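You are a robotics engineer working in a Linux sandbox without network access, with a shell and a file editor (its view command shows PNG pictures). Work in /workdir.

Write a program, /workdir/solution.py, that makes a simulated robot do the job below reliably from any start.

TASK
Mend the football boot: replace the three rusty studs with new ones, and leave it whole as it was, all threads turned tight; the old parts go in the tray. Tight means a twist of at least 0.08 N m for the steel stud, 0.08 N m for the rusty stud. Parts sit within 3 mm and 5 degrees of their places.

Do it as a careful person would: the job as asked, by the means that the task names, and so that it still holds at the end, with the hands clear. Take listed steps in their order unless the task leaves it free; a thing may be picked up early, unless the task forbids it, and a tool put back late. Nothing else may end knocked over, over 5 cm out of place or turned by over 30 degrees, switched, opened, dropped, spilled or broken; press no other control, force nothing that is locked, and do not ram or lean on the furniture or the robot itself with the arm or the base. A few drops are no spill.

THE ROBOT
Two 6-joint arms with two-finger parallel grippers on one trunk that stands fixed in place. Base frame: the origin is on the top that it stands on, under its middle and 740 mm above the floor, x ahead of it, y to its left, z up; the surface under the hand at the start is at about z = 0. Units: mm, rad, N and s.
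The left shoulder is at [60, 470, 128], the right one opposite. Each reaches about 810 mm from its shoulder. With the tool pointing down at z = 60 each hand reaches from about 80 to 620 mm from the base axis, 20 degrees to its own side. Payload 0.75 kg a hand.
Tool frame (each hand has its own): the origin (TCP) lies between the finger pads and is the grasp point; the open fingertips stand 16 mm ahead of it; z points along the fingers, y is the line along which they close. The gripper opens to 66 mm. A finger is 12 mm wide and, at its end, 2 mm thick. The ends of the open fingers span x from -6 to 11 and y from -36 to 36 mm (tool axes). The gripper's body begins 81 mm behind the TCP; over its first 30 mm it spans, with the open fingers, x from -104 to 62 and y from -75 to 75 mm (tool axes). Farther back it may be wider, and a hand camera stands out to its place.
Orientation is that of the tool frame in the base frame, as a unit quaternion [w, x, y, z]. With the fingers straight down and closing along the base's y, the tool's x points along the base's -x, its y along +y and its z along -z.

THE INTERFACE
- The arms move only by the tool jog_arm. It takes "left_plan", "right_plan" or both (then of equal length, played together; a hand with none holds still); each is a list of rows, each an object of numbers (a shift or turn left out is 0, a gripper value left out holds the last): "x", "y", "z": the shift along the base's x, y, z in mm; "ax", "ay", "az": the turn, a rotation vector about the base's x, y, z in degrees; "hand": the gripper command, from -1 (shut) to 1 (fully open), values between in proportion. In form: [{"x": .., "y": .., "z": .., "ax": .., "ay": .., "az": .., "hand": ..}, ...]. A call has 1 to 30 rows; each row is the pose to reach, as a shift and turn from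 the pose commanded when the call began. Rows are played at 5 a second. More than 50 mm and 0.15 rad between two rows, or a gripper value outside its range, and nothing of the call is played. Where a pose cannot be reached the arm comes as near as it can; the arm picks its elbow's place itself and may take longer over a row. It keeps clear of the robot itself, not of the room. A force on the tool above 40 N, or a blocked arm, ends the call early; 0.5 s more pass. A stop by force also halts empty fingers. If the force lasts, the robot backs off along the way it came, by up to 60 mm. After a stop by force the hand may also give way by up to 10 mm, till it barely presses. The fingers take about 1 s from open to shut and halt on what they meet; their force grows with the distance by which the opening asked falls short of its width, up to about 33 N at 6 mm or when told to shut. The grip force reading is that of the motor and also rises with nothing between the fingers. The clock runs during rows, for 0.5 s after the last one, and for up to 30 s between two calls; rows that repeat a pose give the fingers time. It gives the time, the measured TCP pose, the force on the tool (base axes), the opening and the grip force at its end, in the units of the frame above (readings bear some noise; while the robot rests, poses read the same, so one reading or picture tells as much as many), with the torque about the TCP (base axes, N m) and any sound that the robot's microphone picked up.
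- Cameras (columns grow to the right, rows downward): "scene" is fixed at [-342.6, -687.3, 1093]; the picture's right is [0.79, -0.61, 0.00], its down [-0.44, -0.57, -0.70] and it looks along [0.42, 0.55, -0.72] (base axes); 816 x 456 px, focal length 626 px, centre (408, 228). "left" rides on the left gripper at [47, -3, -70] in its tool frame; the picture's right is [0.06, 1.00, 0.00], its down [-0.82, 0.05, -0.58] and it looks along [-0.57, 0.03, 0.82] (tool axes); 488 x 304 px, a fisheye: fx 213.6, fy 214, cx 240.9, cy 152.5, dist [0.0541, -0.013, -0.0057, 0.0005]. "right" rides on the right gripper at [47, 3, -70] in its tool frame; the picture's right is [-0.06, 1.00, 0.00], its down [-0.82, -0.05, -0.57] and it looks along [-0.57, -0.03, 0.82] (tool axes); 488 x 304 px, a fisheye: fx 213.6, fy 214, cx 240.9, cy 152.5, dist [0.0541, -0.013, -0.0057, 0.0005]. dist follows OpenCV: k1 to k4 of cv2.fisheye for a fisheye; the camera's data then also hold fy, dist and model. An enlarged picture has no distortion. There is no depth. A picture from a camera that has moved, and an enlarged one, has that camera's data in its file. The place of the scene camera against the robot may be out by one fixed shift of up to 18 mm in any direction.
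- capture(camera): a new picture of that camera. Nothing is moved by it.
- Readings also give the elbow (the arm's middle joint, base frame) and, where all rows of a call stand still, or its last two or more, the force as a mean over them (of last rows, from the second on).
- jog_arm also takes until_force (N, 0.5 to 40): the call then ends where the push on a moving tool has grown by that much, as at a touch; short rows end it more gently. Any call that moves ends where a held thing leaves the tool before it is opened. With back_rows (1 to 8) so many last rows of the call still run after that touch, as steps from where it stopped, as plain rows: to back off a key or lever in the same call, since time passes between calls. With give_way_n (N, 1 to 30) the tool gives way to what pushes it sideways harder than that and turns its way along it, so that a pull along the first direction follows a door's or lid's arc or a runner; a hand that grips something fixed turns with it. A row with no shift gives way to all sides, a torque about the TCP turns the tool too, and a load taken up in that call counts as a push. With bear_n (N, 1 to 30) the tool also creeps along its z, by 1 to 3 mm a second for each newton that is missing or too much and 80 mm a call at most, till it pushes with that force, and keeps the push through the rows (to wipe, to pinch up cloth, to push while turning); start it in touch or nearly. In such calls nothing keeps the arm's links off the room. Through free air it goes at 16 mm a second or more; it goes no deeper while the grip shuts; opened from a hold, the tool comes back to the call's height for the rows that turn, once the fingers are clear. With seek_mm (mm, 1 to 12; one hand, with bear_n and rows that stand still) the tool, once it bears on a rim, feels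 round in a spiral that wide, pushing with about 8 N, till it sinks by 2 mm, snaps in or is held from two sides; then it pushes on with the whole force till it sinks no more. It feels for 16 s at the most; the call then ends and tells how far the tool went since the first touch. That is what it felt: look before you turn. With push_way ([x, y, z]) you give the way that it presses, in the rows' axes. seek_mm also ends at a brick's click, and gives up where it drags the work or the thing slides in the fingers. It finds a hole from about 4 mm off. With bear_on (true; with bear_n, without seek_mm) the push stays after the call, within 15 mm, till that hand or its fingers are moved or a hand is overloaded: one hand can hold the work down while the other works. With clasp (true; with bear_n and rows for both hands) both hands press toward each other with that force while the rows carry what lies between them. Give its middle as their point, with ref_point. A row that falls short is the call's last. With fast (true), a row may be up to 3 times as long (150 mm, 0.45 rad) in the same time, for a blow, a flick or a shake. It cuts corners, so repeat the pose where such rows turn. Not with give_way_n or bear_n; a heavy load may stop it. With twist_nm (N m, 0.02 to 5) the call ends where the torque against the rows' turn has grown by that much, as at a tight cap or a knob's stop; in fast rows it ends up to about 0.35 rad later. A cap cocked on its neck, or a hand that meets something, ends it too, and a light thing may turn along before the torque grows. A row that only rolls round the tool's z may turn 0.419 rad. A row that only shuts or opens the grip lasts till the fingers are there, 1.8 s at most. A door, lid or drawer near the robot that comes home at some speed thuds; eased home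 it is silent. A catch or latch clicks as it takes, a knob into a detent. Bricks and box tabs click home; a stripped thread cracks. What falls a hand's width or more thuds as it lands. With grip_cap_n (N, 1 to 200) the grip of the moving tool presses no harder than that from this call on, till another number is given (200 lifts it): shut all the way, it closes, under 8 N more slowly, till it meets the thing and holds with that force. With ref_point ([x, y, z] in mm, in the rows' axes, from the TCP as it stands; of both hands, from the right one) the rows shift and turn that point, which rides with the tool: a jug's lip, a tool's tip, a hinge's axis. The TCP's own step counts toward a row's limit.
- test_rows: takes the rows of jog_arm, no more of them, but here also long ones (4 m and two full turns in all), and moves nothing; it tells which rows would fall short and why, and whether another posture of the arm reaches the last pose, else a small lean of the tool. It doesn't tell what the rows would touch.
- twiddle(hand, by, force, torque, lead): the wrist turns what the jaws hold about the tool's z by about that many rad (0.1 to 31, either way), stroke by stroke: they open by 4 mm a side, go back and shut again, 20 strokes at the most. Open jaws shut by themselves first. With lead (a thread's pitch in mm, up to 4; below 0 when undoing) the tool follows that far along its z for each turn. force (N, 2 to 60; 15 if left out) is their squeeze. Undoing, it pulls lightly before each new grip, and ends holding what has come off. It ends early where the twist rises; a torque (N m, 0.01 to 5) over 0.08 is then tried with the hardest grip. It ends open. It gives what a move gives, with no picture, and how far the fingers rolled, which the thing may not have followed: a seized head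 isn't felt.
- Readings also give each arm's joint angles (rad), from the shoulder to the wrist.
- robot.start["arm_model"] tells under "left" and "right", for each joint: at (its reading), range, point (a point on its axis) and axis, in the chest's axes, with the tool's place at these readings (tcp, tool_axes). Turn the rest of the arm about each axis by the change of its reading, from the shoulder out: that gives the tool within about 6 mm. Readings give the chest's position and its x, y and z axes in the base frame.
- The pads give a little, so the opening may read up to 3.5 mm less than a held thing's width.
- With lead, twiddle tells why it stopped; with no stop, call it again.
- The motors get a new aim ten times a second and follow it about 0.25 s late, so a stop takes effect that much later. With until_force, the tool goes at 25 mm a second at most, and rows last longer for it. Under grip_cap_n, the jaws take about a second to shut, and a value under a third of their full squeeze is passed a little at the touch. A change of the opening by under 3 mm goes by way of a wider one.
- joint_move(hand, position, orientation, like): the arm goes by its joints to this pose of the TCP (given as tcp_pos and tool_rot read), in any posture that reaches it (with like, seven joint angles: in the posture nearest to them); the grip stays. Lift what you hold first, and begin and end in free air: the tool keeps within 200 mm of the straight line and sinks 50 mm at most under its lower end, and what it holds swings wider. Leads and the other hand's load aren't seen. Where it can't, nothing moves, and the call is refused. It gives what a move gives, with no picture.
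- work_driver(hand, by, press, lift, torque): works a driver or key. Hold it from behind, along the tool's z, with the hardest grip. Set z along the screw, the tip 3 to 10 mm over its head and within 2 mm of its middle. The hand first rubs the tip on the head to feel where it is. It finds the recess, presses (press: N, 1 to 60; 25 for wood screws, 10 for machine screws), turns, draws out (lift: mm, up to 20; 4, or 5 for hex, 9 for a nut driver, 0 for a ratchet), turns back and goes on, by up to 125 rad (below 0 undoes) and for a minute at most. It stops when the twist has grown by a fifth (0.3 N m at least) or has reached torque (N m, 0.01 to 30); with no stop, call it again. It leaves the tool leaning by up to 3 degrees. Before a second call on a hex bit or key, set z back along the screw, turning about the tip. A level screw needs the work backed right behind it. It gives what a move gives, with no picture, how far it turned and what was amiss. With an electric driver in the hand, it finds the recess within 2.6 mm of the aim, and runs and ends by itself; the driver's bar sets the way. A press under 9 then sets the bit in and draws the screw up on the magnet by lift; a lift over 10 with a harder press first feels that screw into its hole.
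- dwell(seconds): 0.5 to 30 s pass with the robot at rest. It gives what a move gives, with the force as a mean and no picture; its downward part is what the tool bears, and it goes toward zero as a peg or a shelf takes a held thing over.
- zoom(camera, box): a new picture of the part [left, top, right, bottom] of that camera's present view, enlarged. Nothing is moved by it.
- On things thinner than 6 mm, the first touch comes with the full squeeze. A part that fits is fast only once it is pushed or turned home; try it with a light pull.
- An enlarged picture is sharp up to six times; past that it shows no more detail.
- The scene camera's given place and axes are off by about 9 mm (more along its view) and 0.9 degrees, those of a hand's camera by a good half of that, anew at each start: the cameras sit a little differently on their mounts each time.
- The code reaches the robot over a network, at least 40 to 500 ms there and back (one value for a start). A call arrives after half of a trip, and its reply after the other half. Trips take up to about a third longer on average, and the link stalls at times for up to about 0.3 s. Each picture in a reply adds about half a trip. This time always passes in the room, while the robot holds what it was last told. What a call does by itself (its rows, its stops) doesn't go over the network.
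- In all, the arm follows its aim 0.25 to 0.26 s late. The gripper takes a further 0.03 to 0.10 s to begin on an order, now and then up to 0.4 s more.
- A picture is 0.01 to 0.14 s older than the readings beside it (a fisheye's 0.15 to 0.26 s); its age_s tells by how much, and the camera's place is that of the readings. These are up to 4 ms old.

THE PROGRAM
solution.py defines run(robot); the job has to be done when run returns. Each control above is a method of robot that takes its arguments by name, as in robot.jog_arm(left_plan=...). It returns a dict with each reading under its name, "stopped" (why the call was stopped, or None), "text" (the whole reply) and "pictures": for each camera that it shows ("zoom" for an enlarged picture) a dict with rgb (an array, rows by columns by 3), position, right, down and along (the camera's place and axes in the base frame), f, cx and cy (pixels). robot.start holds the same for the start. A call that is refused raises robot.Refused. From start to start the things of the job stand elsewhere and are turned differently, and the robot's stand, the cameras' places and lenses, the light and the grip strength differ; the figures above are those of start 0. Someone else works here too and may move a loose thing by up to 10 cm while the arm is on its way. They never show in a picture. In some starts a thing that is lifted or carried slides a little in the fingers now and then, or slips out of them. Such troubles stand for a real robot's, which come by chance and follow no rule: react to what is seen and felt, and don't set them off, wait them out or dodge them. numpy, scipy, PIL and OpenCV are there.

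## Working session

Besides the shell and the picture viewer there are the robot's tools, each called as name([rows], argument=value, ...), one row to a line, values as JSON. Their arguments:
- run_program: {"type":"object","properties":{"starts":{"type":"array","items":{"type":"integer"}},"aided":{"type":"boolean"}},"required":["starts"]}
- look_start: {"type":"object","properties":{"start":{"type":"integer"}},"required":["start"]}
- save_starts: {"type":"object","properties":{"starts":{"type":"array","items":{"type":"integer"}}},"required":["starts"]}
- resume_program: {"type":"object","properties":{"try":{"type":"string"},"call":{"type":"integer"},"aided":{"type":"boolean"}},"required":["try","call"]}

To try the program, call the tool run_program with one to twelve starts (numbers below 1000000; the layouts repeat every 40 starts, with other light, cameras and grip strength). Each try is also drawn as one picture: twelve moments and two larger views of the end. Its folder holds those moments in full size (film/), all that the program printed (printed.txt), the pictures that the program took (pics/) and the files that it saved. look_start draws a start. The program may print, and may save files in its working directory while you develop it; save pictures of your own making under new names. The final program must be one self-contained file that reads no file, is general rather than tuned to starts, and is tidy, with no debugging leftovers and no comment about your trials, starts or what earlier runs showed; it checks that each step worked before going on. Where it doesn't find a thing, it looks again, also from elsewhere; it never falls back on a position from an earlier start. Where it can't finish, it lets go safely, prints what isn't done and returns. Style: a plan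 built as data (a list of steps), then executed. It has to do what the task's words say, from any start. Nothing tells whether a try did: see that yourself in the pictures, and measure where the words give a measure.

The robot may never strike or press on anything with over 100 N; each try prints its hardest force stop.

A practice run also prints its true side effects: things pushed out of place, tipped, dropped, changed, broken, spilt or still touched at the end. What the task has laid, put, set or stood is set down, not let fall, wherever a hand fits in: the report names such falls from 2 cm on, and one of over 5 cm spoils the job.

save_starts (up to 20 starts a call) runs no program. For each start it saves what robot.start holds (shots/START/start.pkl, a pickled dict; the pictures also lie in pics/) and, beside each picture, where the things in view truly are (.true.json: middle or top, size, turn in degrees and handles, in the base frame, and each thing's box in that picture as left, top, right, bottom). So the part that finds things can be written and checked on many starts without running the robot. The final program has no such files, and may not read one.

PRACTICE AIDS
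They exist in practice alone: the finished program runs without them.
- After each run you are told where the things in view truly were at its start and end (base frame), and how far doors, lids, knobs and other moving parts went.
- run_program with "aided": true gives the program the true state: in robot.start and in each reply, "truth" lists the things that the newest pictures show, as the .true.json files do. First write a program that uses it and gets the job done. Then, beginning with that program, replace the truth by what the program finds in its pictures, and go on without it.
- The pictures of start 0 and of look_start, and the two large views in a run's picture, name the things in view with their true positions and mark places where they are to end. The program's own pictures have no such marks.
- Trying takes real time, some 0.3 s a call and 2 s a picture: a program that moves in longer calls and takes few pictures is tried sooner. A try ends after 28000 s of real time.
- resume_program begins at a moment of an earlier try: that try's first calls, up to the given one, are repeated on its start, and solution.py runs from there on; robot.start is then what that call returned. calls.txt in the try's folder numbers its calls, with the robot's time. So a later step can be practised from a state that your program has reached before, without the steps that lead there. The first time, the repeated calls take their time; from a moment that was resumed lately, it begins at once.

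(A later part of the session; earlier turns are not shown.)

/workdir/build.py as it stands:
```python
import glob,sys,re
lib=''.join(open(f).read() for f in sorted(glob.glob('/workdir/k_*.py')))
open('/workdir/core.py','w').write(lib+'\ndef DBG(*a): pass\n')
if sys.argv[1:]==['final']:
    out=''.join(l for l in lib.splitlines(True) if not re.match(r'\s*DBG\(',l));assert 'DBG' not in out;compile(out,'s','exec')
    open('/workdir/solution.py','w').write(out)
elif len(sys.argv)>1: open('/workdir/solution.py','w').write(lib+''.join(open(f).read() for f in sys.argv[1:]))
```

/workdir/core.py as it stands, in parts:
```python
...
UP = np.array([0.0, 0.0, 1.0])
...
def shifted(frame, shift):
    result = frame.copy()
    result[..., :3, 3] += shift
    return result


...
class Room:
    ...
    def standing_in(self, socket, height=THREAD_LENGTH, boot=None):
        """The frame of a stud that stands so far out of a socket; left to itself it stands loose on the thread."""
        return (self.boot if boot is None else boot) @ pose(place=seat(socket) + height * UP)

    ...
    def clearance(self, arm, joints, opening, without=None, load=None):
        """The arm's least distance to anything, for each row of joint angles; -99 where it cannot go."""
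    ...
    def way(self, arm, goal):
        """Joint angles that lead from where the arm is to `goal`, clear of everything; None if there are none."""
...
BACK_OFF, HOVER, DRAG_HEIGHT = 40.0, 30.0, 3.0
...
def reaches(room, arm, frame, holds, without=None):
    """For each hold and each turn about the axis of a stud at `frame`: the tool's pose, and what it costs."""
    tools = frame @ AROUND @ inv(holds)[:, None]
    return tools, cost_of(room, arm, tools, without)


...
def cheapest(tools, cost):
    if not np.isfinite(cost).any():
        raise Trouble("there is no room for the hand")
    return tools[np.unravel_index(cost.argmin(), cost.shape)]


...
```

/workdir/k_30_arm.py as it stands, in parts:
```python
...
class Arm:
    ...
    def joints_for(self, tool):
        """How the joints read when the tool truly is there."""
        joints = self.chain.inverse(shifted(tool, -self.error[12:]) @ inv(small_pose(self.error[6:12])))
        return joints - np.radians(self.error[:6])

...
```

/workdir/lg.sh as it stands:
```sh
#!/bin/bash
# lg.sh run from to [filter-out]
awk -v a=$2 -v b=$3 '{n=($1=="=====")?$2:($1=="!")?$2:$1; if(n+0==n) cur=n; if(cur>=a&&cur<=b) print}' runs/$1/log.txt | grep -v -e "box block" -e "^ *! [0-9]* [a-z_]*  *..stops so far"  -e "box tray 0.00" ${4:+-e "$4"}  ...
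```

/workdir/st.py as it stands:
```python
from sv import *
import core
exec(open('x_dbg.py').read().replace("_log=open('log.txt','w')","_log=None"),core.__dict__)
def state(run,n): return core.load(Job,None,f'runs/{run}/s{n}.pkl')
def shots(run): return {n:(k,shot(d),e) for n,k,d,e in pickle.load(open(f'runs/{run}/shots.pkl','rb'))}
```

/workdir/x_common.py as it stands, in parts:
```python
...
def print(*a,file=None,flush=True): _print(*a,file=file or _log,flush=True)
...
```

```bash
cd /workdir; W=200 ./lg.sh 040_start60 199 300; cat k_80_plan.py
```

```text
199 t505 r held #33 0.82 [267.3 -72.9 196.9] tilt 0.0 band [-0.1 -0.2 13.9] slant -1.0 side 0.0 [('r', [263, -75, 198], -9, 1)]
===== 199 t505 r step put_in r 2
204 t518 r held #34 0.88 [267. -72. 199.5] tilt 0.0 band [ 0.9 -0.3 13.9] slant -1.0 side 0.0 [('r', [262, -73, 200], 37, 1)]
205 t518 r fix #35 0.78 [-0.1 0.1 0.1 -0. -0.2 0. ]
208 t521 r held #36 0.87 [266.7 -73.7 180.9] tilt 0.3 band [ 1. -0.3 13.7] slant -1.0 side 0.0 [('r', [262, -75, 181], 37, 1)]
209 t521 r fix #37 0.83 [-0.1 0.4 -0.1 -0.1 -0.1 -0. ]
213 t526 r at above [0.1 0.3 0.8] w 17.7 F [-0.2 -1.8 -1.3] Mz -0.01 [('r', [263, -75, 174], 37, 1)]
214 t528 r at pressed [-0.3 -0.1 -0.4] w 17.7 F [0.5 0.8 8.5] Mz 0.02 [('r', [263, -75, 169], 37, 0)]
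217 t531 r yield [0.3 0.2 0.2]
217 t531 r off [-0.1 0.2 -0.5]
219 t533 r at released [0. 0. 0.] w 32.4 F [-0.8 -1.6 -2. ] Mz 0.02 [('r', [263, -75, 169], 36, 0)]
===== 220 t534 r step pick l [268. -73. 169.] -20
226 t546 l fix #38 0.88 [ 0.3 -0.7 -0. 0.1 -0.1 0. ]
229 t549 l fix #39 0.87 [-0. 0.2 0. 0. -0. 0. ]
230 t551 l at eased in [ 0.5 0.3 -0.5] w 32.0 F [ 0.6 -0.7 1.2] Mz -0.03 [('r', [263, -75, 169], 36, 0)]
232 t554 l at pulled [0.1 0. 0. ] w 19.7 F [ -0.1 -0.6 -11.6] Mz 0.05 [('r', [263, -75, 169], 36, 0)]
233 t555 r TROUBLE the stud did not come along
236 t558 r plan unscrew l 5; lay_in_tray l; unscrew r 2; put_in r 2; pick l [268. -73. 169.] -20; lay_in_tray l; unscrew r 1; put_in r 2; pick l [ 323. -128. 164.] -20; lay_in_tray l; pick r [ 182. -2
===== 236 t558 r step unscrew l 5
242 t577 l fix #40 0.91 [0.2 0.2 0.4 0.1 0.2 0.1]
245 t581 l at eased in [ 0.2 -0.2 -0.6] w 32.4 F [-1.2 1.8 -2.4] Mz -0.01 [('r', [311, 60, 164], -90, 0)]
277 t648 l at pulled [0.2 0.2 6.3] w 17.5 F [-0.8 1.2 -1.4] Mz 0.02 [('r', [311, 60, 175], -10, 1)]
280 t651 l held #41 0.84 [314.7 62.3 198.8] tilt 0.1 band [ 0.8 0.1 10.8] slant -0.1 side -0.2 [('r', [312, 59, 199], -10, 1)]
===== 280 t651 r step lay_in_tray l
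283 t654 l wide #42
283 t654 l box tray 0.92 [412.4 171.2 2.1]
285 t654 l held #43 0.84 [393.6 203.3 231.5] tilt 10.0 band [ 0.8 0.1 10.9] slant -0.1 side -0.2 [('r', [392, 199, 232], 8, 11)]
288 t662 l wide #44
288 t662 l traycheck 118 0 78 0
291 t666 l at laid [-1.1 0.9 -0.4] w 17.5 F [ 1.4 -1. -0.4] Mz -0.02 [('r', [408, 169, 17], -97, 1)]
293 t668 l at released [0. 0. 0.] w 32.4 F [ 0.3 -0.3 0.1] Mz -0.03 [('r', [408, 169, 17], -97, 0)]
298 t674 l wide #45
298 t674 l box tray 0.89 [412.4 171. 1. ]
299 t674 l stud #46 0.83 [410.5 172.9 17. ] tilt 0.0 [('r', [408, 169, 17], -97, 0)]
===== 299 t674 r step unscrew r 2


# ---------------------------------------------------------------------------------------------
# The plan: a list of steps, each a verb of Hands with its arguments.
# ---------------------------------------------------------------------------------------------

class Planner:
    """Finds the cheapest way to take the old studs to the tray and new ones to the sockets.

    Where one arm cannot do it all, it stands the stud in a bare socket and the other arm goes on.
    Costs are tables with a row for each arm and a column for each of SLANTS; a last column is for a stud now held.
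    """

    TRAY, HANDOVER, AWKWARD, ASIDE, LEFT_UNDONE = "tray", 6.0, 18.0, 25.0, 1000.0

    def __init__(self, room, arms):
        self.arms = arms
        self.open = [k for k in ALL_SOCKETS if not (room.stud_in(k) and room.stud_in(k).done)]
        self.studs = [stud for stud in room.studs + [arm.stud for arm in arms] if stud and not stud.done]
        self.free = frozenset(room.bare_sockets())
        self.loose = [stud for stud in self.studs if stud.socket is None and (stud.rusty or self.open or stud.on_sole)]
        if any(map(self.holder, self.studs)):
            self.loose = []
        self.wanted = [stud for stud in self.loose if (room.tray is not None if stud.rusty else self.free)]
        self.present, self.room = room, copy.copy(room)
        full = self.room
        full.studs = [stud for stud in room.studs if stud.socket not in self.open]
        full.studs += [Stud(room.standing_in(k), False, k) for k in self.open]
        self.costs, self.turning = {}, {}
        for k in self.open:
            self.costs[k] = self.gripping(full.stud_in(k))
            strokes = [turning_pose(arm, room.standing_in(k, 0), np.linspace(-1, 1, 13) * STROKE / 2) for arm in arms]
            self.turning[k] = np.array([cost_of(full, arm, tools, full.stud_in(k)).max()
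                                        for arm, tools in zip(arms, strokes)])
        self.costs[self.TRAY] = np.full((len(arms), 1), np.inf)
        for row, arm in enumerate(arms) if room.tray is not None else ():
            self.costs[self.TRAY][row] = layings(full, arm, HOLDS[0], apply(room.tray, TRAY_PLACES))[1].min()
        for stud in self.studs:
            self.costs[stud] = self.first_grip(stud)

    def gripping(self, stud, frame=None):
        frame, room = stud.frame if frame is None else frame, self.present if stud.on_sole else self.room
        holds = [np.concatenate([HOLDS, [HOLDS[0] if arm.hold is None else arm.hold]]) for arm in self.arms]
        return np.array([reaches(room, arm, frame, some, stud)[1].min(axis=1) for arm, some in zip(self.arms, holds)])

    def first_grip(self, stud):
        cost, holder = np.full((len(self.arms), len(SLANTS) + 1), np.inf), self.holder(stud)
        if holder is not None:
            cost[self.arms.index(holder), -1] = 0 if stud.rusty or holds_squarely(holder.hold) else np.inf
        elif stud.threaded:
            cost[:, 0] = self.turning[stud.socket]
        else:
            cost[:, :-1] = (self.gripping(stud) if stud.socket is None else self.costs[stud.socket])[:, :-1]
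        return cost

    def holder(self, stud):
        return next((arm for arm in self.arms if arm.stud is stud), None)

    def leg(self, stud, source, goal):
        """Carries a stud from where it is, or from a socket, to a socket or the tray."""
        cost = self.costs[source] + self.costs[goal]
        if source is not stud:
            cost[:, -1] = np.inf
        row, column = np.unravel_index(cost.argmin(), cost.shape)
        arm = self.arms[row]
        steps = [("lay_in_tray", arm) if goal == self.TRAY else ("put_in", arm, goal)]
        if source is stud and stud.threaded:
            steps.insert(0, ("unscrew", arm, stud.socket))
        elif column < len(SLANTS):
            steps.insert(0, ("pick", arm, stud, SLANTS[column]))
        return cost.min() + self.HANDOVER, steps

    def route(self, stud, goal, free):
        """The cost and the steps of the best way for one stud, by way of any of the free sockets."""
        routes = [(0.0, [])] if goal == stud.socket else []
        for count in range(3):
            for between in itertools.permutations(free, count):
                stops = (stud, *between, goal)
                costs, steps = zip(*(self.leg(stud, a, b) for a, b in zip(stops, stops[1:])))
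                routes.append((sum(costs), sum(steps, [])))
        cost, steps = min(routes, key=lambda route: route[0])
        if goal == self.TRAY:
            return cost, steps
        return cost + self.turning[goal].min(), steps + [("screw_in", self.arms[self.turning[goal].argmin()], goal)]

    def best(self, studs, free):
        """The cost and the steps of the best order: a held stud first, then the old ones, then the new ones."""
        first = [stud for stud in studs if self.holder(stud)] or [stud for stud in studs if stud.rusty] or studs
        plans = [] if first else [(self.LEFT_UNDONE * len(free), [])]
        for stud in first:
            others, sockets = [other for other in studs if other is not stud], free | {stud.socket} - {None}
            for goal in [self.TRAY] if stud.rusty else sockets:
                cost, steps = self.route(stud, goal, sockets - {goal})
                if np.isfinite(cost):
                    more_cost, more_steps = self.best(others, sockets - {goal})
                    plans.append((cost + more_cost, steps + more_steps))
            if not plans:
                more_cost, more_steps = self.best(others, free)
                steps = [("lay_aside", self.holder(stud))] if self.holder(stud) else more_steps
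                plans.append((self.LEFT_UNDONE + more_cost, steps))
        return min(plans, key=lambda plan: plan[0])

    def first_legs(self, stud, grips):
        """What the cheapest way on costs after each way of gripping a loose stud. It may be laid aside at a price."""
        goals = [self.TRAY, *self.free] if stud.rusty else self.open
        onward = functools.reduce(np.minimum, (self.costs[goal] for goal in goals), self.ASIDE)
        return (grips + onward)[:, :-1] + self.HANDOVER

    def dragging(self, stud):
        """The step that drags a loose stud to a better place, if it needs that and there is one."""
        room = self.present if stud.on_sole else self.room
        least, steps = min(self.first_legs(stud, self.costs[stud]).min(), self.LEFT_UNDONE), []
        if least > self.AWKWARD + self.ASIDE * stud.on_sole:
            cost, tool, arm = min(((*best_pinch(room, arm, stud), arm) for arm in self.arms), key=lambda way: way[0])
            moves, costs = drags(room, arm, stud, tool) if np.isfinite(cost) else ([], [])
            for move, more in zip(moves, costs):
                after = self.first_legs(stud, self.gripping(stud, moved_by(tool, move) @ inv(tool) @ stud.frame)).min()
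                if (cost + more) / 2 + min(after, 50) < least:
                    least, steps = (cost + more) / 2 + min(after, 50), [("drag", arm, stud, tool, move)]
        return steps

    def taking_up(self, stud):
        """The step that picks a loose stud up; where it goes is planned when it is in the hand."""
        cost = self.first_legs(stud, self.costs[stud])
        row, column = np.unravel_index(cost.argmin(), cost.shape)
        return [("pick", self.arms[row], stud, SLANTS[column])] if np.isfinite(cost.min()) else []

    def steps(self):
        """The whole plan; or just its first step, where the rest depends on how that turns out."""
        for stud in sorted(self.loose, key=lambda stud: not stud.on_sole):
            steps = self.dragging(stud) or stud.on_sole and self.taking_up(stud)
            if steps:
                return steps
        return self.best(self.studs, self.free)[1] or next(filter(None, map(self.taking_up, self.wanted)), [])
```

```bash
cd /workdir; cat k_40_room.py
```

```text
# ---------------------------------------------------------------------------------------------
# What stands on the table, and ways for an arm to move clear of it.
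# ---------------------------------------------------------------------------------------------

TRAY_HALF, TRAY_FLOOR = np.array([65.0, 50.0, 14.0]), 4.0
BLOCK_HALF = np.array([65.0, 75.0, 10.5])
PLATE, PLATE_HALF = pose(place=[0, 44, 0]), np.array([55.0, 81.0, 13.0])     # the foot of the boot's stand
BOOT_UNDERSIDE = ((-144, -100, -60, 10, 130), (118, 104, 90, 62, 58))        # its height at these y
LEAFLET_WIDTH, LEAFLET_LENGTH, LEAFLET_LEAN = 420.0, 305.0, 30.0
TALLEST = 275.0

# What the robot keeps its hands out of: the radius and height about an arm's foot and about the trunk, and its mast.
ARM_FOOT, TRUNK = (114.0, 82.0), ((58.0, 58.0), (42.0, 135.0))
MAST = (pose(turn([0, -19.3, 0]), [33, 0, 0]), (0, 0, 900), 28)

# Balls (x, y, z, radius) that cover the hand, in the tool's frame: wrist, both cameras and the fingers' rail.
BODY_BALLS = np.array(
    [[0, 0, -110, 30], [0, 0, -142, 36], [0, 0, -170, 38], [52, 0, -78, 13], [34, 0, -82, 8], [-38, 0, -118, 15]]
    + [[x, y, z, 18] for x, z in ((-88, -109), (-72, -116), (-55, -120)) for y in (-10, 10)]
    + [[x, y, z, 7.5] for x in (-17, 17) for z in (-74, -88) for y in np.linspace(-69, 69, 11)], float)


def finger_balls(opening):
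    """Small balls along the edges of the two fingers."""
    sizes = ((-69, -48, -32, TIP), (-22, -24, -18, FINGER_TIP[0]), (22, 29, 20, FINGER_TIP[1]), (26, 27, 24, 1.4))
    balls = []
    for z in (16, 13, 10, 6, 2, -3, -9, -16, -24, -32, -40, -48, -58):
        low, high, thick = (np.interp(z, sizes[0], size) for size in sizes[1:])
        balls += [[x, side * (opening / 2 + y), z, 0.03 * (TIP - z)] for side in (-1, 1)
                  for x, y in ((low, thick), ((low + high) / 2, thick), (high, thick), (0.6 * low, 0), (high, 0))]
    return np.array(balls)


def sole_distances(reach=260):
    """A map, one cell a millimetre, of the distance to the sole's rim; below zero inside."""
    inside = np.zeros((2 * reach + 1, 2 * reach + 1), np.uint8)
    cv2.fillPoly(inside, [np.round(SOLE_UPPER[:, 1::-1] + reach).astype(np.int32)], 1)
    return cv2.distanceTransform(1 - inside, cv2.DIST_L2, 5) - cv2.distanceTransform(inside, cv2.DIST_L2, 5)


class Stud:
    """A stud's frame has its origin at the end of the shank and its z toward the tip of the head."""

    def __init__(self, frame, rusty, socket=None):
        self.frame, self.rusty, self.socket = frame, rusty, socket
        self.threaded = self.tight = socket is not None
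        self.in_tray = False

    @property
    def middle(self):
        return apply(self.frame, [0, 0, STUD_MIDDLE])

    @property
    def on_sole(self):
        return self.socket is None and self.middle[2] > SOLE_TOP

    @property
    def done(self):
        return self.in_tray if self.rusty else self.tight


class Room:
    """Things are boxes with rounded edges: (frame, half sizes, radius of the rounding)."""

    SOLE = sole_distances()

    def __init__(self, shoulders):
        self.boot = self.tray = self.block = self.leaflet = None
        self.surveyed = False
        self.studs = []
        self.shunned = []     # (arm, pose of its tool) where a grip has failed
        self.robot, self.cylinders = [MAST], [(np.zeros(3), size) for size in TRUNK]
        for foot in np.multiply(shoulders, [1, 1, 0]):
            self.cylinders.append((foot, ARM_FOOT))
            self.robot += [(pose(place=foot), (0, 0, 110), 72), (pose(place=foot - [130, 0, 0]), (75, 60, 75), 0)]

    def stud_in(self, socket):
        return next((stud for stud in self.studs if stud.socket == socket), None)

    def bare_sockets(self):
        return [socket for socket in ALL_SOCKETS if self.stud_in(socket) is None]

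    def standing_in(self, socket, height=THREAD_LENGTH, boot=None):
        """The frame of a stud that stands so far out of a socket; left to itself it stands loose on the thread."""
        return (self.boot if boot is None else boot) @ pose(place=seat(socket) + height * UP)

    def platforms(self):
        """The flat things that a stud may rest on, as (frame, half sizes, height)."""
        listed = ((self.block, BLOCK_HALF, 2 * BLOCK_HALF[2]), (self.boot @ PLATE, PLATE_HALF, PLATE_HALF[2]),
                  (self.tray, TRAY_HALF, TRAY_FLOOR))
        return [platform for platform in listed if platform[0] is not None]

    def level(self, place):
        """The height of the surface under this place."""
        if place[2] > SOLE_TOP and self.beside_sole(apply(inv(self.boot), place)) < -12:
            return SOLE_TOP
        return next((height for frame, half, height in self.platforms() if lies_over(place, frame, half)), 0.0)

    def beside_sole(self, local):
        """How far points in the boot's frame lie outside the sole's rim, as seen from above."""
        cell = np.clip(np.round(local[..., :2] + len(self.SOLE) // 2), 0, len(self.SOLE) - 1).astype(int)
        return self.SOLE[cell[..., 0], cell[..., 1]]

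    def in_front_of(self, place):
        """Convex bodies that cover what of the boot may hide this place from above."""
        bodies = [apply(stud.frame, STUD_HEAD) for stud in self.studs if stud.socket is not None]
        return bodies + [apply(self.boot, np.vstack([SOLE_UPPER, SOLE_LOWER]))] * int(place[2] < SOLE_TOP)

    def in_tray(self, place):
        return self.tray is not None and lies_over(place, self.tray, TRAY_HALF)

    def solids(self, without=None):
        solids = list(self.robot)
        if not self.surveyed:
            return solids + [(pose(), (900, 900, TALLEST), 0)]
        solids += [(self.boot @ PLATE, PLATE_HALF, 0), (self.boot @ pose(place=[0, 75, 0]), (0, 0, 80), 30)]
        solids += [(self.boot @ pose(place=[*socket, SOCKET_TOP - 4]), (5, 5, 0), 4) for socket in SOCKETS]
        solids += [(stud.frame @ pose(place=STUD_MIDDLE * UP), (0, 0, 4), STUD_RADIUS)
                   for stud in self.studs if stud is not without]
        if self.block is not None:
            solids.append((shifted(self.block, BLOCK_HALF * UP), BLOCK_HALF, 0))
        if self.leaflet is not None:
            panel = self.leaflet @ pose(turn([0, LEAFLET_LEAN, 0])) @ pose(place=[40, 0, LEAFLET_LENGTH / 2])
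            solids += [(panel, (40, LEAFLET_WIDTH / 2, LEAFLET_LENGTH / 2), 2),
                       (self.leaflet @ pose(place=[130, 0, 0]), (70, LEAFLET_WIDTH / 2, 100), 2)]
        if self.tray is not None:
            for axis, side in ((0, -1), (0, 1), (1, -1), (1, 1)):
                across = np.eye(3)[axis]
                wall = pose(place=TRAY_HALF * UP + side * across * (TRAY_HALF - 4))
                solids.append((self.tray @ wall, np.where(across, 4, TRAY_HALF), 0))
        return solids

    def distance(self, points, without=None):
        """How far points are from the nearest thing above the table."""
        flat = np.reshape(points, (-1, 3))
        nearest = np.full(len(flat), 99.0)
        for frame, half, radius in self.solids(without):
            near = np.flatnonzero(norm(flat - frame[:3, 3]) < norm(half) + radius + 70)
            beyond = np.abs((flat[near] - frame[:3, 3]) @ frame[:3, :3]) - half
            nearest[near] = np.minimum(nearest[near], outside(beyond) - radius)
        for foot, size in self.cylinders:
            nearest = np.minimum(nearest, outside(np.c_[norm(flat[:, :2] - foot[:2]), flat[:, 2]] - size))
        if self.surveyed:
            local = apply(inv(self.boot), flat)
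            above, below = local[:, 2] - SOLE_TOP - 1, np.interp(local[:, 1], *BOOT_UNDERSIDE) - local[:, 2]
            nearest = np.minimum(nearest, outside(np.c_[self.beside_sole(local), np.maximum(above, below)]))
        return nearest.reshape(np.shape(points)[:-1])

    def clearance(self, arm, joints, opening, without=None, load=None):
        """The arm's least distance to anything, for each row of joint angles; -99 where it cannot go."""
        result = np.full(len(joints), -99.0)
        able = arm.chain.slack(joints) > 0.03
        elbow, wrist, tool = arm.links(joints[able])
        balls = np.vstack([BODY_BALLS, finger_balls(opening)])
        if load is not None:
            balls = np.vstack([balls, np.r_[apply(load, [0, 0, 12]), 11]])
        hand = apply(tool, balls[:, :3])
        forearm = wrist[:, None] + (elbow - wrist)[:, None] * np.linspace(0, 0.8, 6)[:, None]
        points, radii = np.concatenate([hand, forearm], axis=1), np.r_[balls[:, 3], 48, 48, 42, 32, 32, 32]
        over_table = points[..., 2] - radii     # the table's height is known better than anything else
        gaps = np.minimum(self.distance(points, without) - radii, np.minimum(over_table + 4, 2.5 * over_table - 2))
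        upper = (elbow - arm.chain.shoulder)[:, None]
        from_shoulder = hand[:, :len(BODY_BALLS)] - arm.chain.shoulder
        part = np.clip(np.sum(from_shoulder * upper, axis=2, keepdims=True) / arm.chain.upper ** 2, 0, 1)
        own = norm(from_shoulder - part * upper) - BODY_BALLS[:, 3] - 30
        result[able] = np.minimum(gaps.min(axis=1), own.min(axis=1))
        return result

    def in_sight(self, eyes, target, without=None, width=8.0):
        """Whether nothing stands between each of these places and the target."""
        part = np.linspace(0.06, 0.95, 24)[:, None]
        return np.all(self.distance(target + (eyes[:, None] - target) * part, without) > width * (1 - part.T), axis=1)

    def way(self, arm, goal):
        """Joint angles that lead from where the arm is to `goal`, clear of everything; None if there are none."""
        def gaps(joints):
            return self.clearance(arm, joints, arm.opening, load=arm.hold)

        def free(a, b):
            path = np.linspace(a, b, int(np.max(np.abs(b - a) * [45, 45, 35, 20, 20, 8])) + 2)
            path = path[np.all(norm(path[:, None] - ends) > 0.04, axis=1)]
            needed = np.min(at_ends - 1.5 + 25 * norm(path[:, None, :5] - ends[:, :5]), axis=1)
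            return np.all(gaps(path) > np.minimum(needed, 18))

        ends = np.array([arm.joints, goal])
        at_ends = np.maximum(gaps(ends), 0)
        chance = np.random.default_rng(0)
        nodes, blocked = ends, set()
        for spread in (0, 0.12, 0.25, 0.5):
            if spread:
                more = ends[0] + np.clip(chance.uniform(-0.5, 1.5, (150, 1)), 0, 1) * (ends[1] - ends[0])
                more += spread * (chance.normal(size=(150, 6)) * [0.6, 0.6, 1, 1, 1, 0.5] - [0, 1, 0.5, 0, 0, 0])
                nodes = np.vstack([nodes, more[gaps(more) > 22][:40]])
            length = norm((nodes[:, None] - nodes) * [1, 1, 0.8, 0.4, 0.4, 0.1]) + 0.05
            for _ in range(150):
                for a, b in blocked:
                    length[a, b] = length[b, a] = 0
                before = shortest_path(length, indices=1, return_predecessors=True)[1]
                if before[0] < 0:
                    break
                stops = [0]
                while stops[-1] != 1:
                    stops.append(before[stops[-1]])
                bad = {(a, b) for a, b in zip(stops, stops[1:]) if not free(nodes[a], nodes[b])}
                if not bad:
                    return nodes[stops]
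                blocked |= bad
        return None


def lies_over(place, frame, half):
    return np.all(np.abs(apply(inv(frame), place)[:2]) < half[:2])


def outside(beyond):
    """The distance to a box, from how far a point lies beyond each pair of its faces."""
    return norm(np.maximum(beyond, 0)) + np.minimum(beyond.max(axis=-1), 0)


# ---------------------------------------------------------------------------------------------
# Ways to hold a stud. A hold is the stud's pose in the tool's frame.
# ---------------------------------------------------------------------------------------------

HELD_OPENING, OPENING, PINCH_OPENING = 18.0, 32.0, 35.0
BACK_OFF, HOVER, DRAG_HEIGHT = 40.0, 30.0, 3.0
STROKE = 5.6              # rad of the last joint
TURNING_HEIGHT = 10.3     # of the fingertips on a stud that is home; they so stay clear of the socket's boss
SLANTS = np.array([0, 10, 20, 30, 38, 45, 52, 60, 68, 78, 90, 102, 114, 135, 155, 175])
SLANTS = np.r_[SLANTS, -SLANTS[1:]]


def hold_at(slant):
    """The hold in which the fingers lie at this angle (degrees) to the stud's axis."""
    pinch = [1.2 + 1.8 * min(1, abs(slant) / 45), 0, TIP - 5.5]
    return pose(place=pinch) @ pose(turn([0, slant, 0]) @ POINTING_DOWN) @ pose(place=[0, 0, -STUD_BAND])


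HOLDS = np.array([hold_at(slant) for slant in SLANTS])
AROUND = pose(about(2, np.radians(np.arange(0, 360, 10))))
ATTITUDES = np.array([turn([0, 0, heading]) @ turn([0, lean, 0]) @ POINTING_DOWN
                      for lean in (-45, -30, -15, 0, 15, 30, 45, 58) for heading in range(0, 360, 15)])
TRAY_PLACES = np.array([[x, y, TRAY_FLOOR] for x in (-34, -17, 0, 17, 34) for y in (-18, 0, 18)])


def backed_off(tool, distance=BACK_OFF):
    return tool @ pose(place=[0, 0, -distance])


def cost_of(room, arm, tools, without=None, opening=OPENING, lift=HOVER, least_gap=1.0):
    """How awkward it is to grip or let go at these poses of the tool; inf where it cannot be done.

    The open hand must have room there and on its way back, and the shut one on its way up.
    """
    flat = tools.reshape(-1, 4, 4)
    joints = arm.joints_for(flat)
    gap = room.clearance(arm, joints, opening, without)
    for moved, width in ((backed_off(flat, 15), opening), (backed_off(flat), opening),
                         (shifted(flat, 0.4 * lift * UP), HELD_OPENING), (shifted(flat, lift * UP), HELD_OPENING)):
        some = gap > max(least_gap, -8)
        there = arm.joints_for(moved[some])
        steady = np.abs(there - joints[some]).max(axis=1) < 0.6
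        gap[some] = np.minimum(gap[some], np.where(steady, room.clearance(arm, there, width, without), -99))
    cramped = np.interp(gap, (-99, 1, 3.5, 7, 15), (800, 14, 2.7, 1.5, 0.75))
    low_view = np.maximum(angle(flat[:, :3, :3] @ (arm.mount[:3, 3] - [0, 0, TIP]), UP) - 40, 0) / 20
    cost = cramped + 0.1 / np.clip(arm.chain.slack(joints), 0.03, 0.3) + low_view ** 2 + angle(-flat[:, :3, 2], UP) / 60
    for failed in (tool for other, tool in room.shunned if other is arm):
        off = pose_gap(failed, flat)
        cost += 8 * np.exp(-(norm(off[:, :3]) / 25) ** 2 - (norm(off[:, 3:]) / 25) ** 2)
    return np.where(gap > least_gap, cost, np.inf).reshape(tools.shape[:-2])


def reaches(room, arm, frame, holds, without=None):
    """For each hold and each turn about the axis of a stud at `frame`: the tool's pose, and what it costs."""
    tools = frame @ AROUND @ inv(holds)[:, None]
    return tools, cost_of(room, arm, tools, without)


def layings(room, arm, hold, places, most_tilt=180.0):
    """For each place and each attitude of the tool: its pose when the stud it holds rests there, and what it costs."""
    stud = pose(ATTITUDES) @ hold
    lowest = apply(stud, STUD_BODY)[..., 2].min(axis=1)
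    tools = pose(ATTITUDES, places[:, None] - np.c_[apply(stud, [STUD_MIDDLE * UP])[:, 0, :2], lowest])
    room_there = room.distance(places + STUD_MIDDLE * UP)[:, None]
    cost = cost_of(room, arm, tools) + 20 * (angle(stud[:, :3, 2], UP) > most_tilt)
    return tools, cost + np.where(room_there > 12, 60 / np.clip(room_there, 12, 40), np.inf)


def cheap_rows(cost, count, strides, seed):
    """Rows of numbers from -1 to 1 that cost little: the best of `count` random ones, each then bettered by trial."""
    chance = np.random.default_rng(seed)
    x = chance.uniform(-1, 1, (count, len(strides)))
    x = x[np.argsort(cost(x))[:12]]
    for scale in (0.15, 0.1, 0.07, 0.05, 0.03, 0.02, 0.01):
        trials = np.clip(x[:, None] + scale * chance.normal(size=(len(x), 30, len(strides))) * strides, -1, 1)
        trials[:, 0] = x
        x = trials[np.arange(len(x)), cost(np.vstack(trials)).reshape(len(x), -1).argmin(axis=1)]
    return x


def best_pinch(room, arm, stud):
    """What it costs to pinch a resting stud anyhow, from whatever side has room, and the tool's pose for it."""
    def tools_of(x):
        heading, lean, cant = np.radians(x[:, :3] * [180, 60, 20]).T
        axes = about(2, heading) @ about(1, lean) @ about(0, cant) @ POINTING_DOWN
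        on_stud, on_fingers = np.outer(14 + 5 * x[:, 3], UP), np.outer(x[:, 4], [2, 0, 0]) + [3, 0, TIP - 4.5]
        return pose(axes, apply(stud.frame, on_stud)) @ pose(place=-on_fingers)

    def cost(x, least_gap=-99):
        tools = tools_of(x)
        width = 2 * np.abs(apply(inv(tools) @ stud.frame, STUD_BODY)[..., 1]).max(axis=1)
        return (cost_of(room, arm, tools, stud, PINCH_OPENING, DRAG_HEIGHT, least_gap) + np.abs(x[:, 3] + 0.7)
                + np.where(width < PINCH_OPENING - 7, 2 * np.abs(tools[:, :3, 1] @ stud.frame[:3, 2]), np.inf))

    x = cheap_rows(cost, 3000, [0.5, 1, 2, 5, 5], len(room.shunned))
    costs = cost(x, 0.0)
    return costs.min(), tools_of(x)[costs.argmin()]


def drags(room, arm, stud, tool):
    """Shifts and turns that drag a stud pinched at this pose along its surface, and what they cost; the best first."""
    hold, raised = inv(tool) @ stud.frame, shifted(tool, DRAG_HEIGHT * UP)
    bottom = apply(stud.frame, STUD_BODY)[:, 2].min()

    def moves_of(x):
        heading, length = np.pi * x[:, 0], 75 + 55 * x[:, 1]
        return np.c_[length * np.cos(heading), length * np.sin(heading), np.zeros((len(x), 3)), 90 * x[:, 2] ** 3]

    def cost(x, least_gap=-99):
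        moves = moves_of(x)
        gap = np.min([room.clearance(arm, arm.joints_for(moved_by(raised, part * moves)), HELD_OPENING, stud, hold)
                      for part in np.linspace(0.1, 0.9, 7)], axis=0)
        places = stud.middle + moves[:, :3]
        total = cost_of(room, arm, moved_by(tool, moves), stud, PINCH_OPENING, DRAG_HEIGHT, least_gap)
        hemmed_in = 1 - np.mean([np.minimum(room.distance(places + height * UP, stud) / ample, 1)
                                 for height, ample in ((0, 40), (100, 90))], axis=0)
        total += np.interp(gap, (-99, 0, 2, 8), (400, 6, 2, 0.5)) + 6 * hemmed_in
        total += norm(moves[:, :2]) / 100 * (0.15 - hemmed_in)     # far along a narrow place, but not far into the open
        level = np.abs([room.level(place) - bottom for place in places]) < 7
        return np.where(level & (gap > least_gap), total, np.inf)

    x = cheap_rows(cost, 600, [0.5, 3, 0.3], len(room.shunned))
    costs = cost(x, 0.0)
    order = np.argsort(costs)[:np.isfinite(costs).sum()]
    return moves_of(x)[order], costs[order]


def cheapest(tools, cost):
    if not np.isfinite(cost).any():
        raise Trouble("there is no room for the hand")
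    return tools[np.unravel_index(cost.argmin(), cost.shape)]


def turning_pose(arm, stud, last_joint):
    """The tool upright about a stud that is screwed home at this frame, with the arm's last joint so."""
    tool = pose(POINTING_DOWN, stud[:3, 3] + (TURNING_HEIGHT + TIP) * UP)
    roll = arm.chain.sign * (np.asarray(last_joint) - arm.joints_for(tool)[5])
    return tool @ pose(about(2, np.nan_to_num(roll))) @ pose(place=[-0.6, 0, 0])


def lined_up(tool, hold, frame):
    """The tool's pose, turned as little as may be from `tool`, that puts the stud it holds so on the frame's z axis."""
    axes = tilting((tool @ hold)[:3, 2], frame[:3, 2]) @ tool[:3, :3]
    return pose(axes, frame[:3, 3] - axes @ hold[:3, 3])


def holds_squarely(hold):
    """Whether the fingers are on the stud's knurl, and not just on its cone."""
    return apply(inv(hold), [3, 0, TIP - 2])[2] < STUD_RIMS[2, 1] - 1
```

```bash
cd /workdir; cat runs/04[0145]_*/log.txt | grep -E ' at (pulled|rolled|above|laid|gripped)' | grep -oE ' w [0-9.]+' | awk '{printf "%.1f\n",$2}' | sort -n | uniq -c | awk '{printf "%s:%s ",$2,$1}'; echo; cat runs/04[0145]_*/log.txt | grep TROUBLE | cut -d' ' -f5- | sort | uniq -c | sort -rn; grep -l 'no free way' runs/04[0145]_*/log.txt; grep -h -B2 'no free way' runs/045_start1{16,00}/log.txt | cut -c1-200
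```

```text
16.8:1 16.9:1 17.0:9 17.1:22 17.2:46 17.3:102 17.4:174 17.5:236 17.6:141 17.7:75 17.8:27 17.9:13 18.0:1 18.9:1 19.7:1 19.9:3 20.0:2 20.1:1 20.2:1 20.3:2 20.4:1 20.5:3 20.6:2 20.7:3 20.8:6 20.9:4 21.0:6 21.1:1 21.2:1 
     36 the fingers missed the stud
     14 a stud is not where it was
      8 the right arm finds no free way
      6 the fingers do not get to the stud
      2 the stud does not show in the tray
      2 the stud did not come along
      1 the stud has slipped out of the fingers
runs/040_start60/log.txt
runs/045_start100/log.txt
runs/045_start116/log.txt
566 t906 r held #85 0.81 [ 253.2 -510.4   40.8] tilt 90.1 band [ 2.4 -0.1 10.2] slant -67.8 side 0.3 [('s', [250.0, -510.0, 40.0], -163.0, 90)]
===== 566 t906 r step put_in r 5
566 t906 r TROUBLE the right arm finds no free way
567 t918 r plan put_in r 5; screw_in l 5
===== 567 t918 r step put_in r 5
567 t918 r TROUBLE the right arm finds no free way
568 t931 r plan put_in r 5; screw_in l 5
===== 568 t931 r step put_in r 5
568 t931 r TROUBLE the right arm finds no free way
--
124 t275 r plan drag r [358. -87.  11.] T[ 0.   0.8 -0.5] [ 20.2 -20.8   0.    0.    0.  -14.7]
===== 124 t275 r step drag r [358. -87.  11.] T[ 0.   0.8 -0.5] [ 20.2 -20.8   0.    0.    0.  -14.7]
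127 t309 r TROUBLE the right arm finds no free way
```

```bash
cd /workdir; W=260 ./lg.sh 045_start100 545 600; W=260 ./lg.sh 045_start116 118 135; cat runs/04[014]_*/log.txt runs/045_start1[012]*/log.txt | grep -B3 -e 'fingers missed' -e 'do not get' | cut -c1-200
```

```text
545 t1136 r at released [0. 0. 0.] w 32.6 F [-1.2 -0.7 -0.9] Mz 0.02 [('s', [317, -130, 169], -161, 0)]
===== 546 t1138 r step screw_in r 1
552 t1151 r fix #95 0.92 [ 0.2 0.4 -0.3 -0.3 -0.1 0.1]
561 t1162 r at eased in [0.1 0.3 0.4] w 32.6 F [-1.6 -1. -1.4] Mz 0.04 [('s', [317, -130, 169], -161, 0)]
119 t215 l wide #23
119 t215 l box tray 0.89 [253. 308.2 1.1]
120 t215 l held #24 0.86 [280.6 291.7 248.3] tilt 9.3 band [ 0.8 0.3 10.3] slant -0.5 side 0.3 [('r', [273, 289, 250], -128, 10)]
123 t221 l wide #25
123 t221 l traycheck 105 0 27 0
126 t226 l at laid [ 1.1 -0.4 -1.5] w 17.5 F [ 1.2 -0.8 1.8] Mz 0.04 [('r', [250, 305, 17], -57, 0)]
128 t228 l at released [0. 0. 0.] w 32.3 F [ 0.1 -0.9 -0.4] Mz -0.00 [('r', [250, 305, 17], -57, 0)]
133 t234 l wide #26
133 t234 l box tray 0.86 [252.2 307.8 -0.3]
134 t234 l stud #27 0.83 [255. 307.2 15.7] tilt 0.0 [('r', [250, 305, 17], -57, 0)]
===== 134 t234 r step unscrew r 1
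337 t556 r stud #63 0.89 [ 354.5 -104.9   12.8] tilt 0.1 [('s', [355.0, -102.0, 13.0], 16.0, 0)]
340 t559 r stud #64 0.89 [ 354.3 -105.1   12.9] tilt 0.1 [('s', [355.0, -102.0, 13.0], 16.0, 0)]
349 t568 r at eased in [-1.6 -2.4 -3.9] q7 0.03 w 31.6 F [-0.7 -1.  -1.4] Mz -0.01 [('s', [355.0, -102.0, 13.0], 16.0, 0)]
349 t568 r TROUBLE the fingers do not get to the stud
--
===== 211 t396 r step unscrew r 1
216 t408 r fix #49 0.85 [ 0.4  0.7  0.3 -0.1 -0.1 -0. ] [0.59, 0.65, 0.35, 0.29, 0.26, 0.14]
226 t419 r at eased in [ 1.3  2.8 -0.1] q7 2.80 w 32.6 F [0.7 1.8 0.3] Mz -0.02 [('r', [267.0, -130.0, 164.0], -90.0, 0)]
226 t419 r TROUBLE the fingers do not get to the stud
--
504 t844 r stud #76 0.97 [ 217.4 -396.8   13.9] tilt 0.0 [('s', [225.0, -394.0, 13.0], 62.0, 0)]
507 t847 r stud #77 0.98 [ 217.2 -396.7   13.9] tilt 0.0 [('s', [225.0, -394.0, 13.0], 62.0, 0)]
516 t857 r at eased in [0.8 2.9 0.7] q7 0.40 w 32.5 F [ 0.3  0.8 -0.2] Mz -0.01 [('s', [225.0, -394.0, 13.0], 62.0, 0)]
516 t857 r TROUBLE the fingers do not get to the stud
--
===== 623 t1046 r step screw_in l 5
628 t1057 l fix #95 0.93 [-0.3 -0.4 -0.4 -0.  -0.2 -0.2] [1.26, 1.25, 0.64, 0.43, 0.49, 0.23]
638 t1068 l at eased in [ 2.1  2.7 -1.3] q7 2.79 w 31.8 F [ 0.3 -0.7 -1. ] Mz 0.01 [('s', [311.0, 110.0, 169.0], 20.0, 0)]
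638 t1068 r TROUBLE the fingers do not get to the stud
```

```bash
cd /workdir; W=260 ./lg.sh 045_start116 545 600; W=260 ./lg.sh 045_start100 100 135;  W=260 ./lg.sh 044_start* 0 0 2>/dev/null | head -1; for r in $(grep -l 'do not get' runs/04[014]_*/log.txt runs/045_start1[012]*/log.txt); do echo $r; done
```

```text
551 t884 r wide #81
553 t884 r stud #82 0.92 [ 253.1 -509.2 12. ] tilt 90.0 [('s', [250, -510, 9], -163, 90)]
553 t884 r plan pick r [ 253. -509. 12.] -68; put_in r 5; screw_in l 5
===== 553 t884 r step pick r [ 253. -509. 12.] -68
557 t896 r stud #83 0.87 [ 253.4 -510.4 11. ] tilt 89.9 [('s', [250, -510, 9], -163, 90)]
560 t899 r stud #84 0.85 [ 253.2 -510.4 11. ] tilt 89.9 [('s', [250, -510, 9], -163, 90)]
561 t901 r at eased in [-0.3 -0.7 -0.5] w 31.6 F [ 0.7 -0.6 1.9] Mz -0.02 [('s', [250, -510, 9], -163, 90)]
563 t903 r at pulled [-1. 0.7 8.8] w 17.6 F [ 0.4 0. -2.1] Mz 0.01 [('s', [248, -509, 18], -163, 90)]
566 t906 r held #85 0.81 [ 253.2 -510.4 40.8] tilt 90.1 band [ 2.4 -0.1 10.2] slant -67.8 side 0.3 [('s', [250, -510, 40], -163, 90)]
===== 566 t906 r step put_in r 5
566 t906 r TROUBLE the right arm finds no free way
567 t918 r plan put_in r 5; screw_in l 5
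===== 567 t918 r step put_in r 5
567 t918 r TROUBLE the right arm finds no free way
568 t931 r plan put_in r 5; screw_in l 5
===== 568 t931 r step put_in r 5
568 t931 r TROUBLE the right arm finds no free way
569 t944 r plan put_in r 5; screw_in l 5
===== 569 t944 r step put_in r 5
573 t964 r held #86 0.87 [214.6 111.7 197.5] tilt 0.5 band [ 2.4 -0.1 10.4] slant -67.8 side 0.3 [('s', [207, 111, 198], 117, 1)]
574 t964 r fix #87 0.84 [-0.3 0.7 0.6 0.1 0.3 -0.2]
577 t967 r held #88 0.84 [217.6 111.9 176. ] tilt 0.9 band [ 2.4 -0.1 10.3] slant -67.8 side 0.3 [('s', [210, 111, 176], 117, 1)]
578 t967 r fix #89 0.86 [-0. -0.2 -0.4 -0. 0.4 -0.2]
583 t972 r at above [-0.5 -0.2 -4.6] w 17.6 F [-0.8 1.6 -3. ] Mz 0.02 [('s', [211, 110, 169], 117, 0)]
584 t973 r at pressed [-0.3 0.1 -0.4] w 17.6 F [-1.2 -1.7 4.8] Mz 0.02 [('s', [211, 110, 169], 117, 2)]
586 t975 r lag [ -3.3 4.5 -16.3 -1.4 0.9 -0.5] None
587 t976 r yield [0.5 0.8 0.2]
587 t976 r off [-0.6 -0.2 -0.3]
589 t978 r at released [0. 0. 0.] w 32.6 F [2.8 4.6 0.8] Mz -0.01 [('s', [211, 110, 169], 116, 0)]
===== 590 t980 r step screw_in l 5
596 t991 l fix #90 0.98 [ 0.5 -0.7 0.9 -0.2 -0.1 0.2]
599 t995 l at eased in [-0.8 0.2 -0.3] w 32.2 F [ 0. 1.2 -1.6] Mz -0.03 [('s', [211, 110, 169], 116, 0)]
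104 t248 l stud #27 0.97 [370.6 -63.2 13.3] tilt 0.1 [('s', [367, -67, 13], 38, 0)]
107 t251 l stud #28 0.98 [370.7 -63.8 13.2] tilt 0.1 [('s', [367, -67, 13], 38, 0)]
114 t260 l at eased in [0.7 0.1 0.7] w 35.0 F [-2.8 2. 0.2] Mz 0.02 [('s', [367, -67, 13], 38, 0)]
 ! 115 jog_arm stopped in row 1 (left hand): the held thing left the tool; the commanded pose is now the measured one []
116 t264 l at pinched [ 0.9 -1.6 6.4] w 0.4 F [ 3.3 -4. -0.6] Mz -0.01 [('s', [354, -90, 10], -87, 114)]
123 t275 l wide #29
124 t275 l stud #30 0.87 [357.6 -86.9 11.3] tilt 114.0 [('s', [354, -90, 10], -87, 114)]
124 t275 r plan drag r [358. -87. 11.] T[ 0. 0.8 -0.5] [ 20.2 -20.8 0. 0. 0. -14.7]
===== 124 t275 r step drag r [358. -87. 11.] T[ 0. 0.8 -0.5] [ 20.2 -20.8 0. 0. 0. -14.7]
127 t309 r TROUBLE the right arm finds no free way
128 t312 r plan drag r [358. -87. 11.] T[-0.1 0.7 -0.7] [ 18. -103.6 0. 0. 0. -28.2]
===== 128 t312 r step drag r [358. -87. 11.] T[-0.1 0.7 -0.7] [ 18. -103.6 0. 0. 0. -28.2]
132 t341 r stud #31 0.92 [357.6 -87.3 10.1] tilt 114.0 [('s', [354, -90, 10], -87, 114)]
135 t344 r stud #32 0.95 [357.6 -87.1 10. ] tilt 114.0 [('s', [354, -90, 10], -87, 114)]
0 t0 r plan ready; find_boot; learn_arms; survey
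runs/040_start64/log.txt
runs/041_start81/log.txt
runs/044_start107/log.txt
runs/044_start95/log.txt
```

```bash
cd /workdir; python3 build.py; cat > t32.py <<'E'
from st import *
import time
for run,n in (('045_start116',566),('045_start116',567),('045_start116',568)):
    b=state(run,n);room=b.room;arm=b.arms[0]
    tool=cheapest(*reaches(room,arm,room.standing_in(5),arm.hold[None]));goal=arm.joints_for(shifted(tool,HOVER*UP))
    print(arm.joints,goal,room.clearance(arm,np.array([arm.joints,goal]),arm.opening,load=arm.hold))
    t=time.time();print(room.way(arm,goal),time.time()-t)
    q=arm.joints;print('to park',room.way(arm,arm.parked));arm.joints=arm.parked;print('from park',room.way(arm,goal))
E
python3 t32.py
```

```text
[-0.5 -0.1  2.4  0.3  1.2 -2.6] [1.  0.5 1.4 1.3 1.  1.4] [34.  22.1]
None 11.00627875328064
to park [[-0.5 -0.1  2.4  0.3  1.2 -2.6]
 [ 0.  -0.4  1.6  0.   1.9  0. ]]
from park [[ 0.  -0.4  1.6  0.   1.9  0. ]
 [ 0.7  0.1  1.5  0.9  1.4  1. ]
 [ 1.   0.5  1.4  1.3  1.   1.4]]
[-0.5 -0.1  2.4  0.3  1.2 -2.6] [1.  0.6 1.2 1.2 1.2 1.4] [35.2 29.7]
None 10.706761598587036
to park [[-0.5 -0.1  2.4  0.3  1.2 -2.6]
 [ 0.  -0.4  1.6  0.   1.9  0. ]]
from park [[ 0.  -0.4  1.6  0.   1.9  0. ]
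 [ 0.7  0.2  1.3  0.8  1.6  1. ]
 [ 1.   0.6  1.2  1.2  1.2  1.4]]
[-0.5 -0.1  2.4  0.3  1.2 -2.6] [1.  0.5 1.4 1.3 1.  1.4] [34.1 22.1]
None 11.59360647201538
to park [[-0.5 -0.1  2.4  0.3  1.2 -2.6]
 [ 0.  -0.4  1.6  0.   1.9  0. ]]
from park [[ 0.  -0.4  1.6  0.   1.9  0. ]
 [ 0.7  0.1  1.5  0.9  1.4  1. ]
 [ 1.   0.5  1.4  1.3  1.   1.4]]
```

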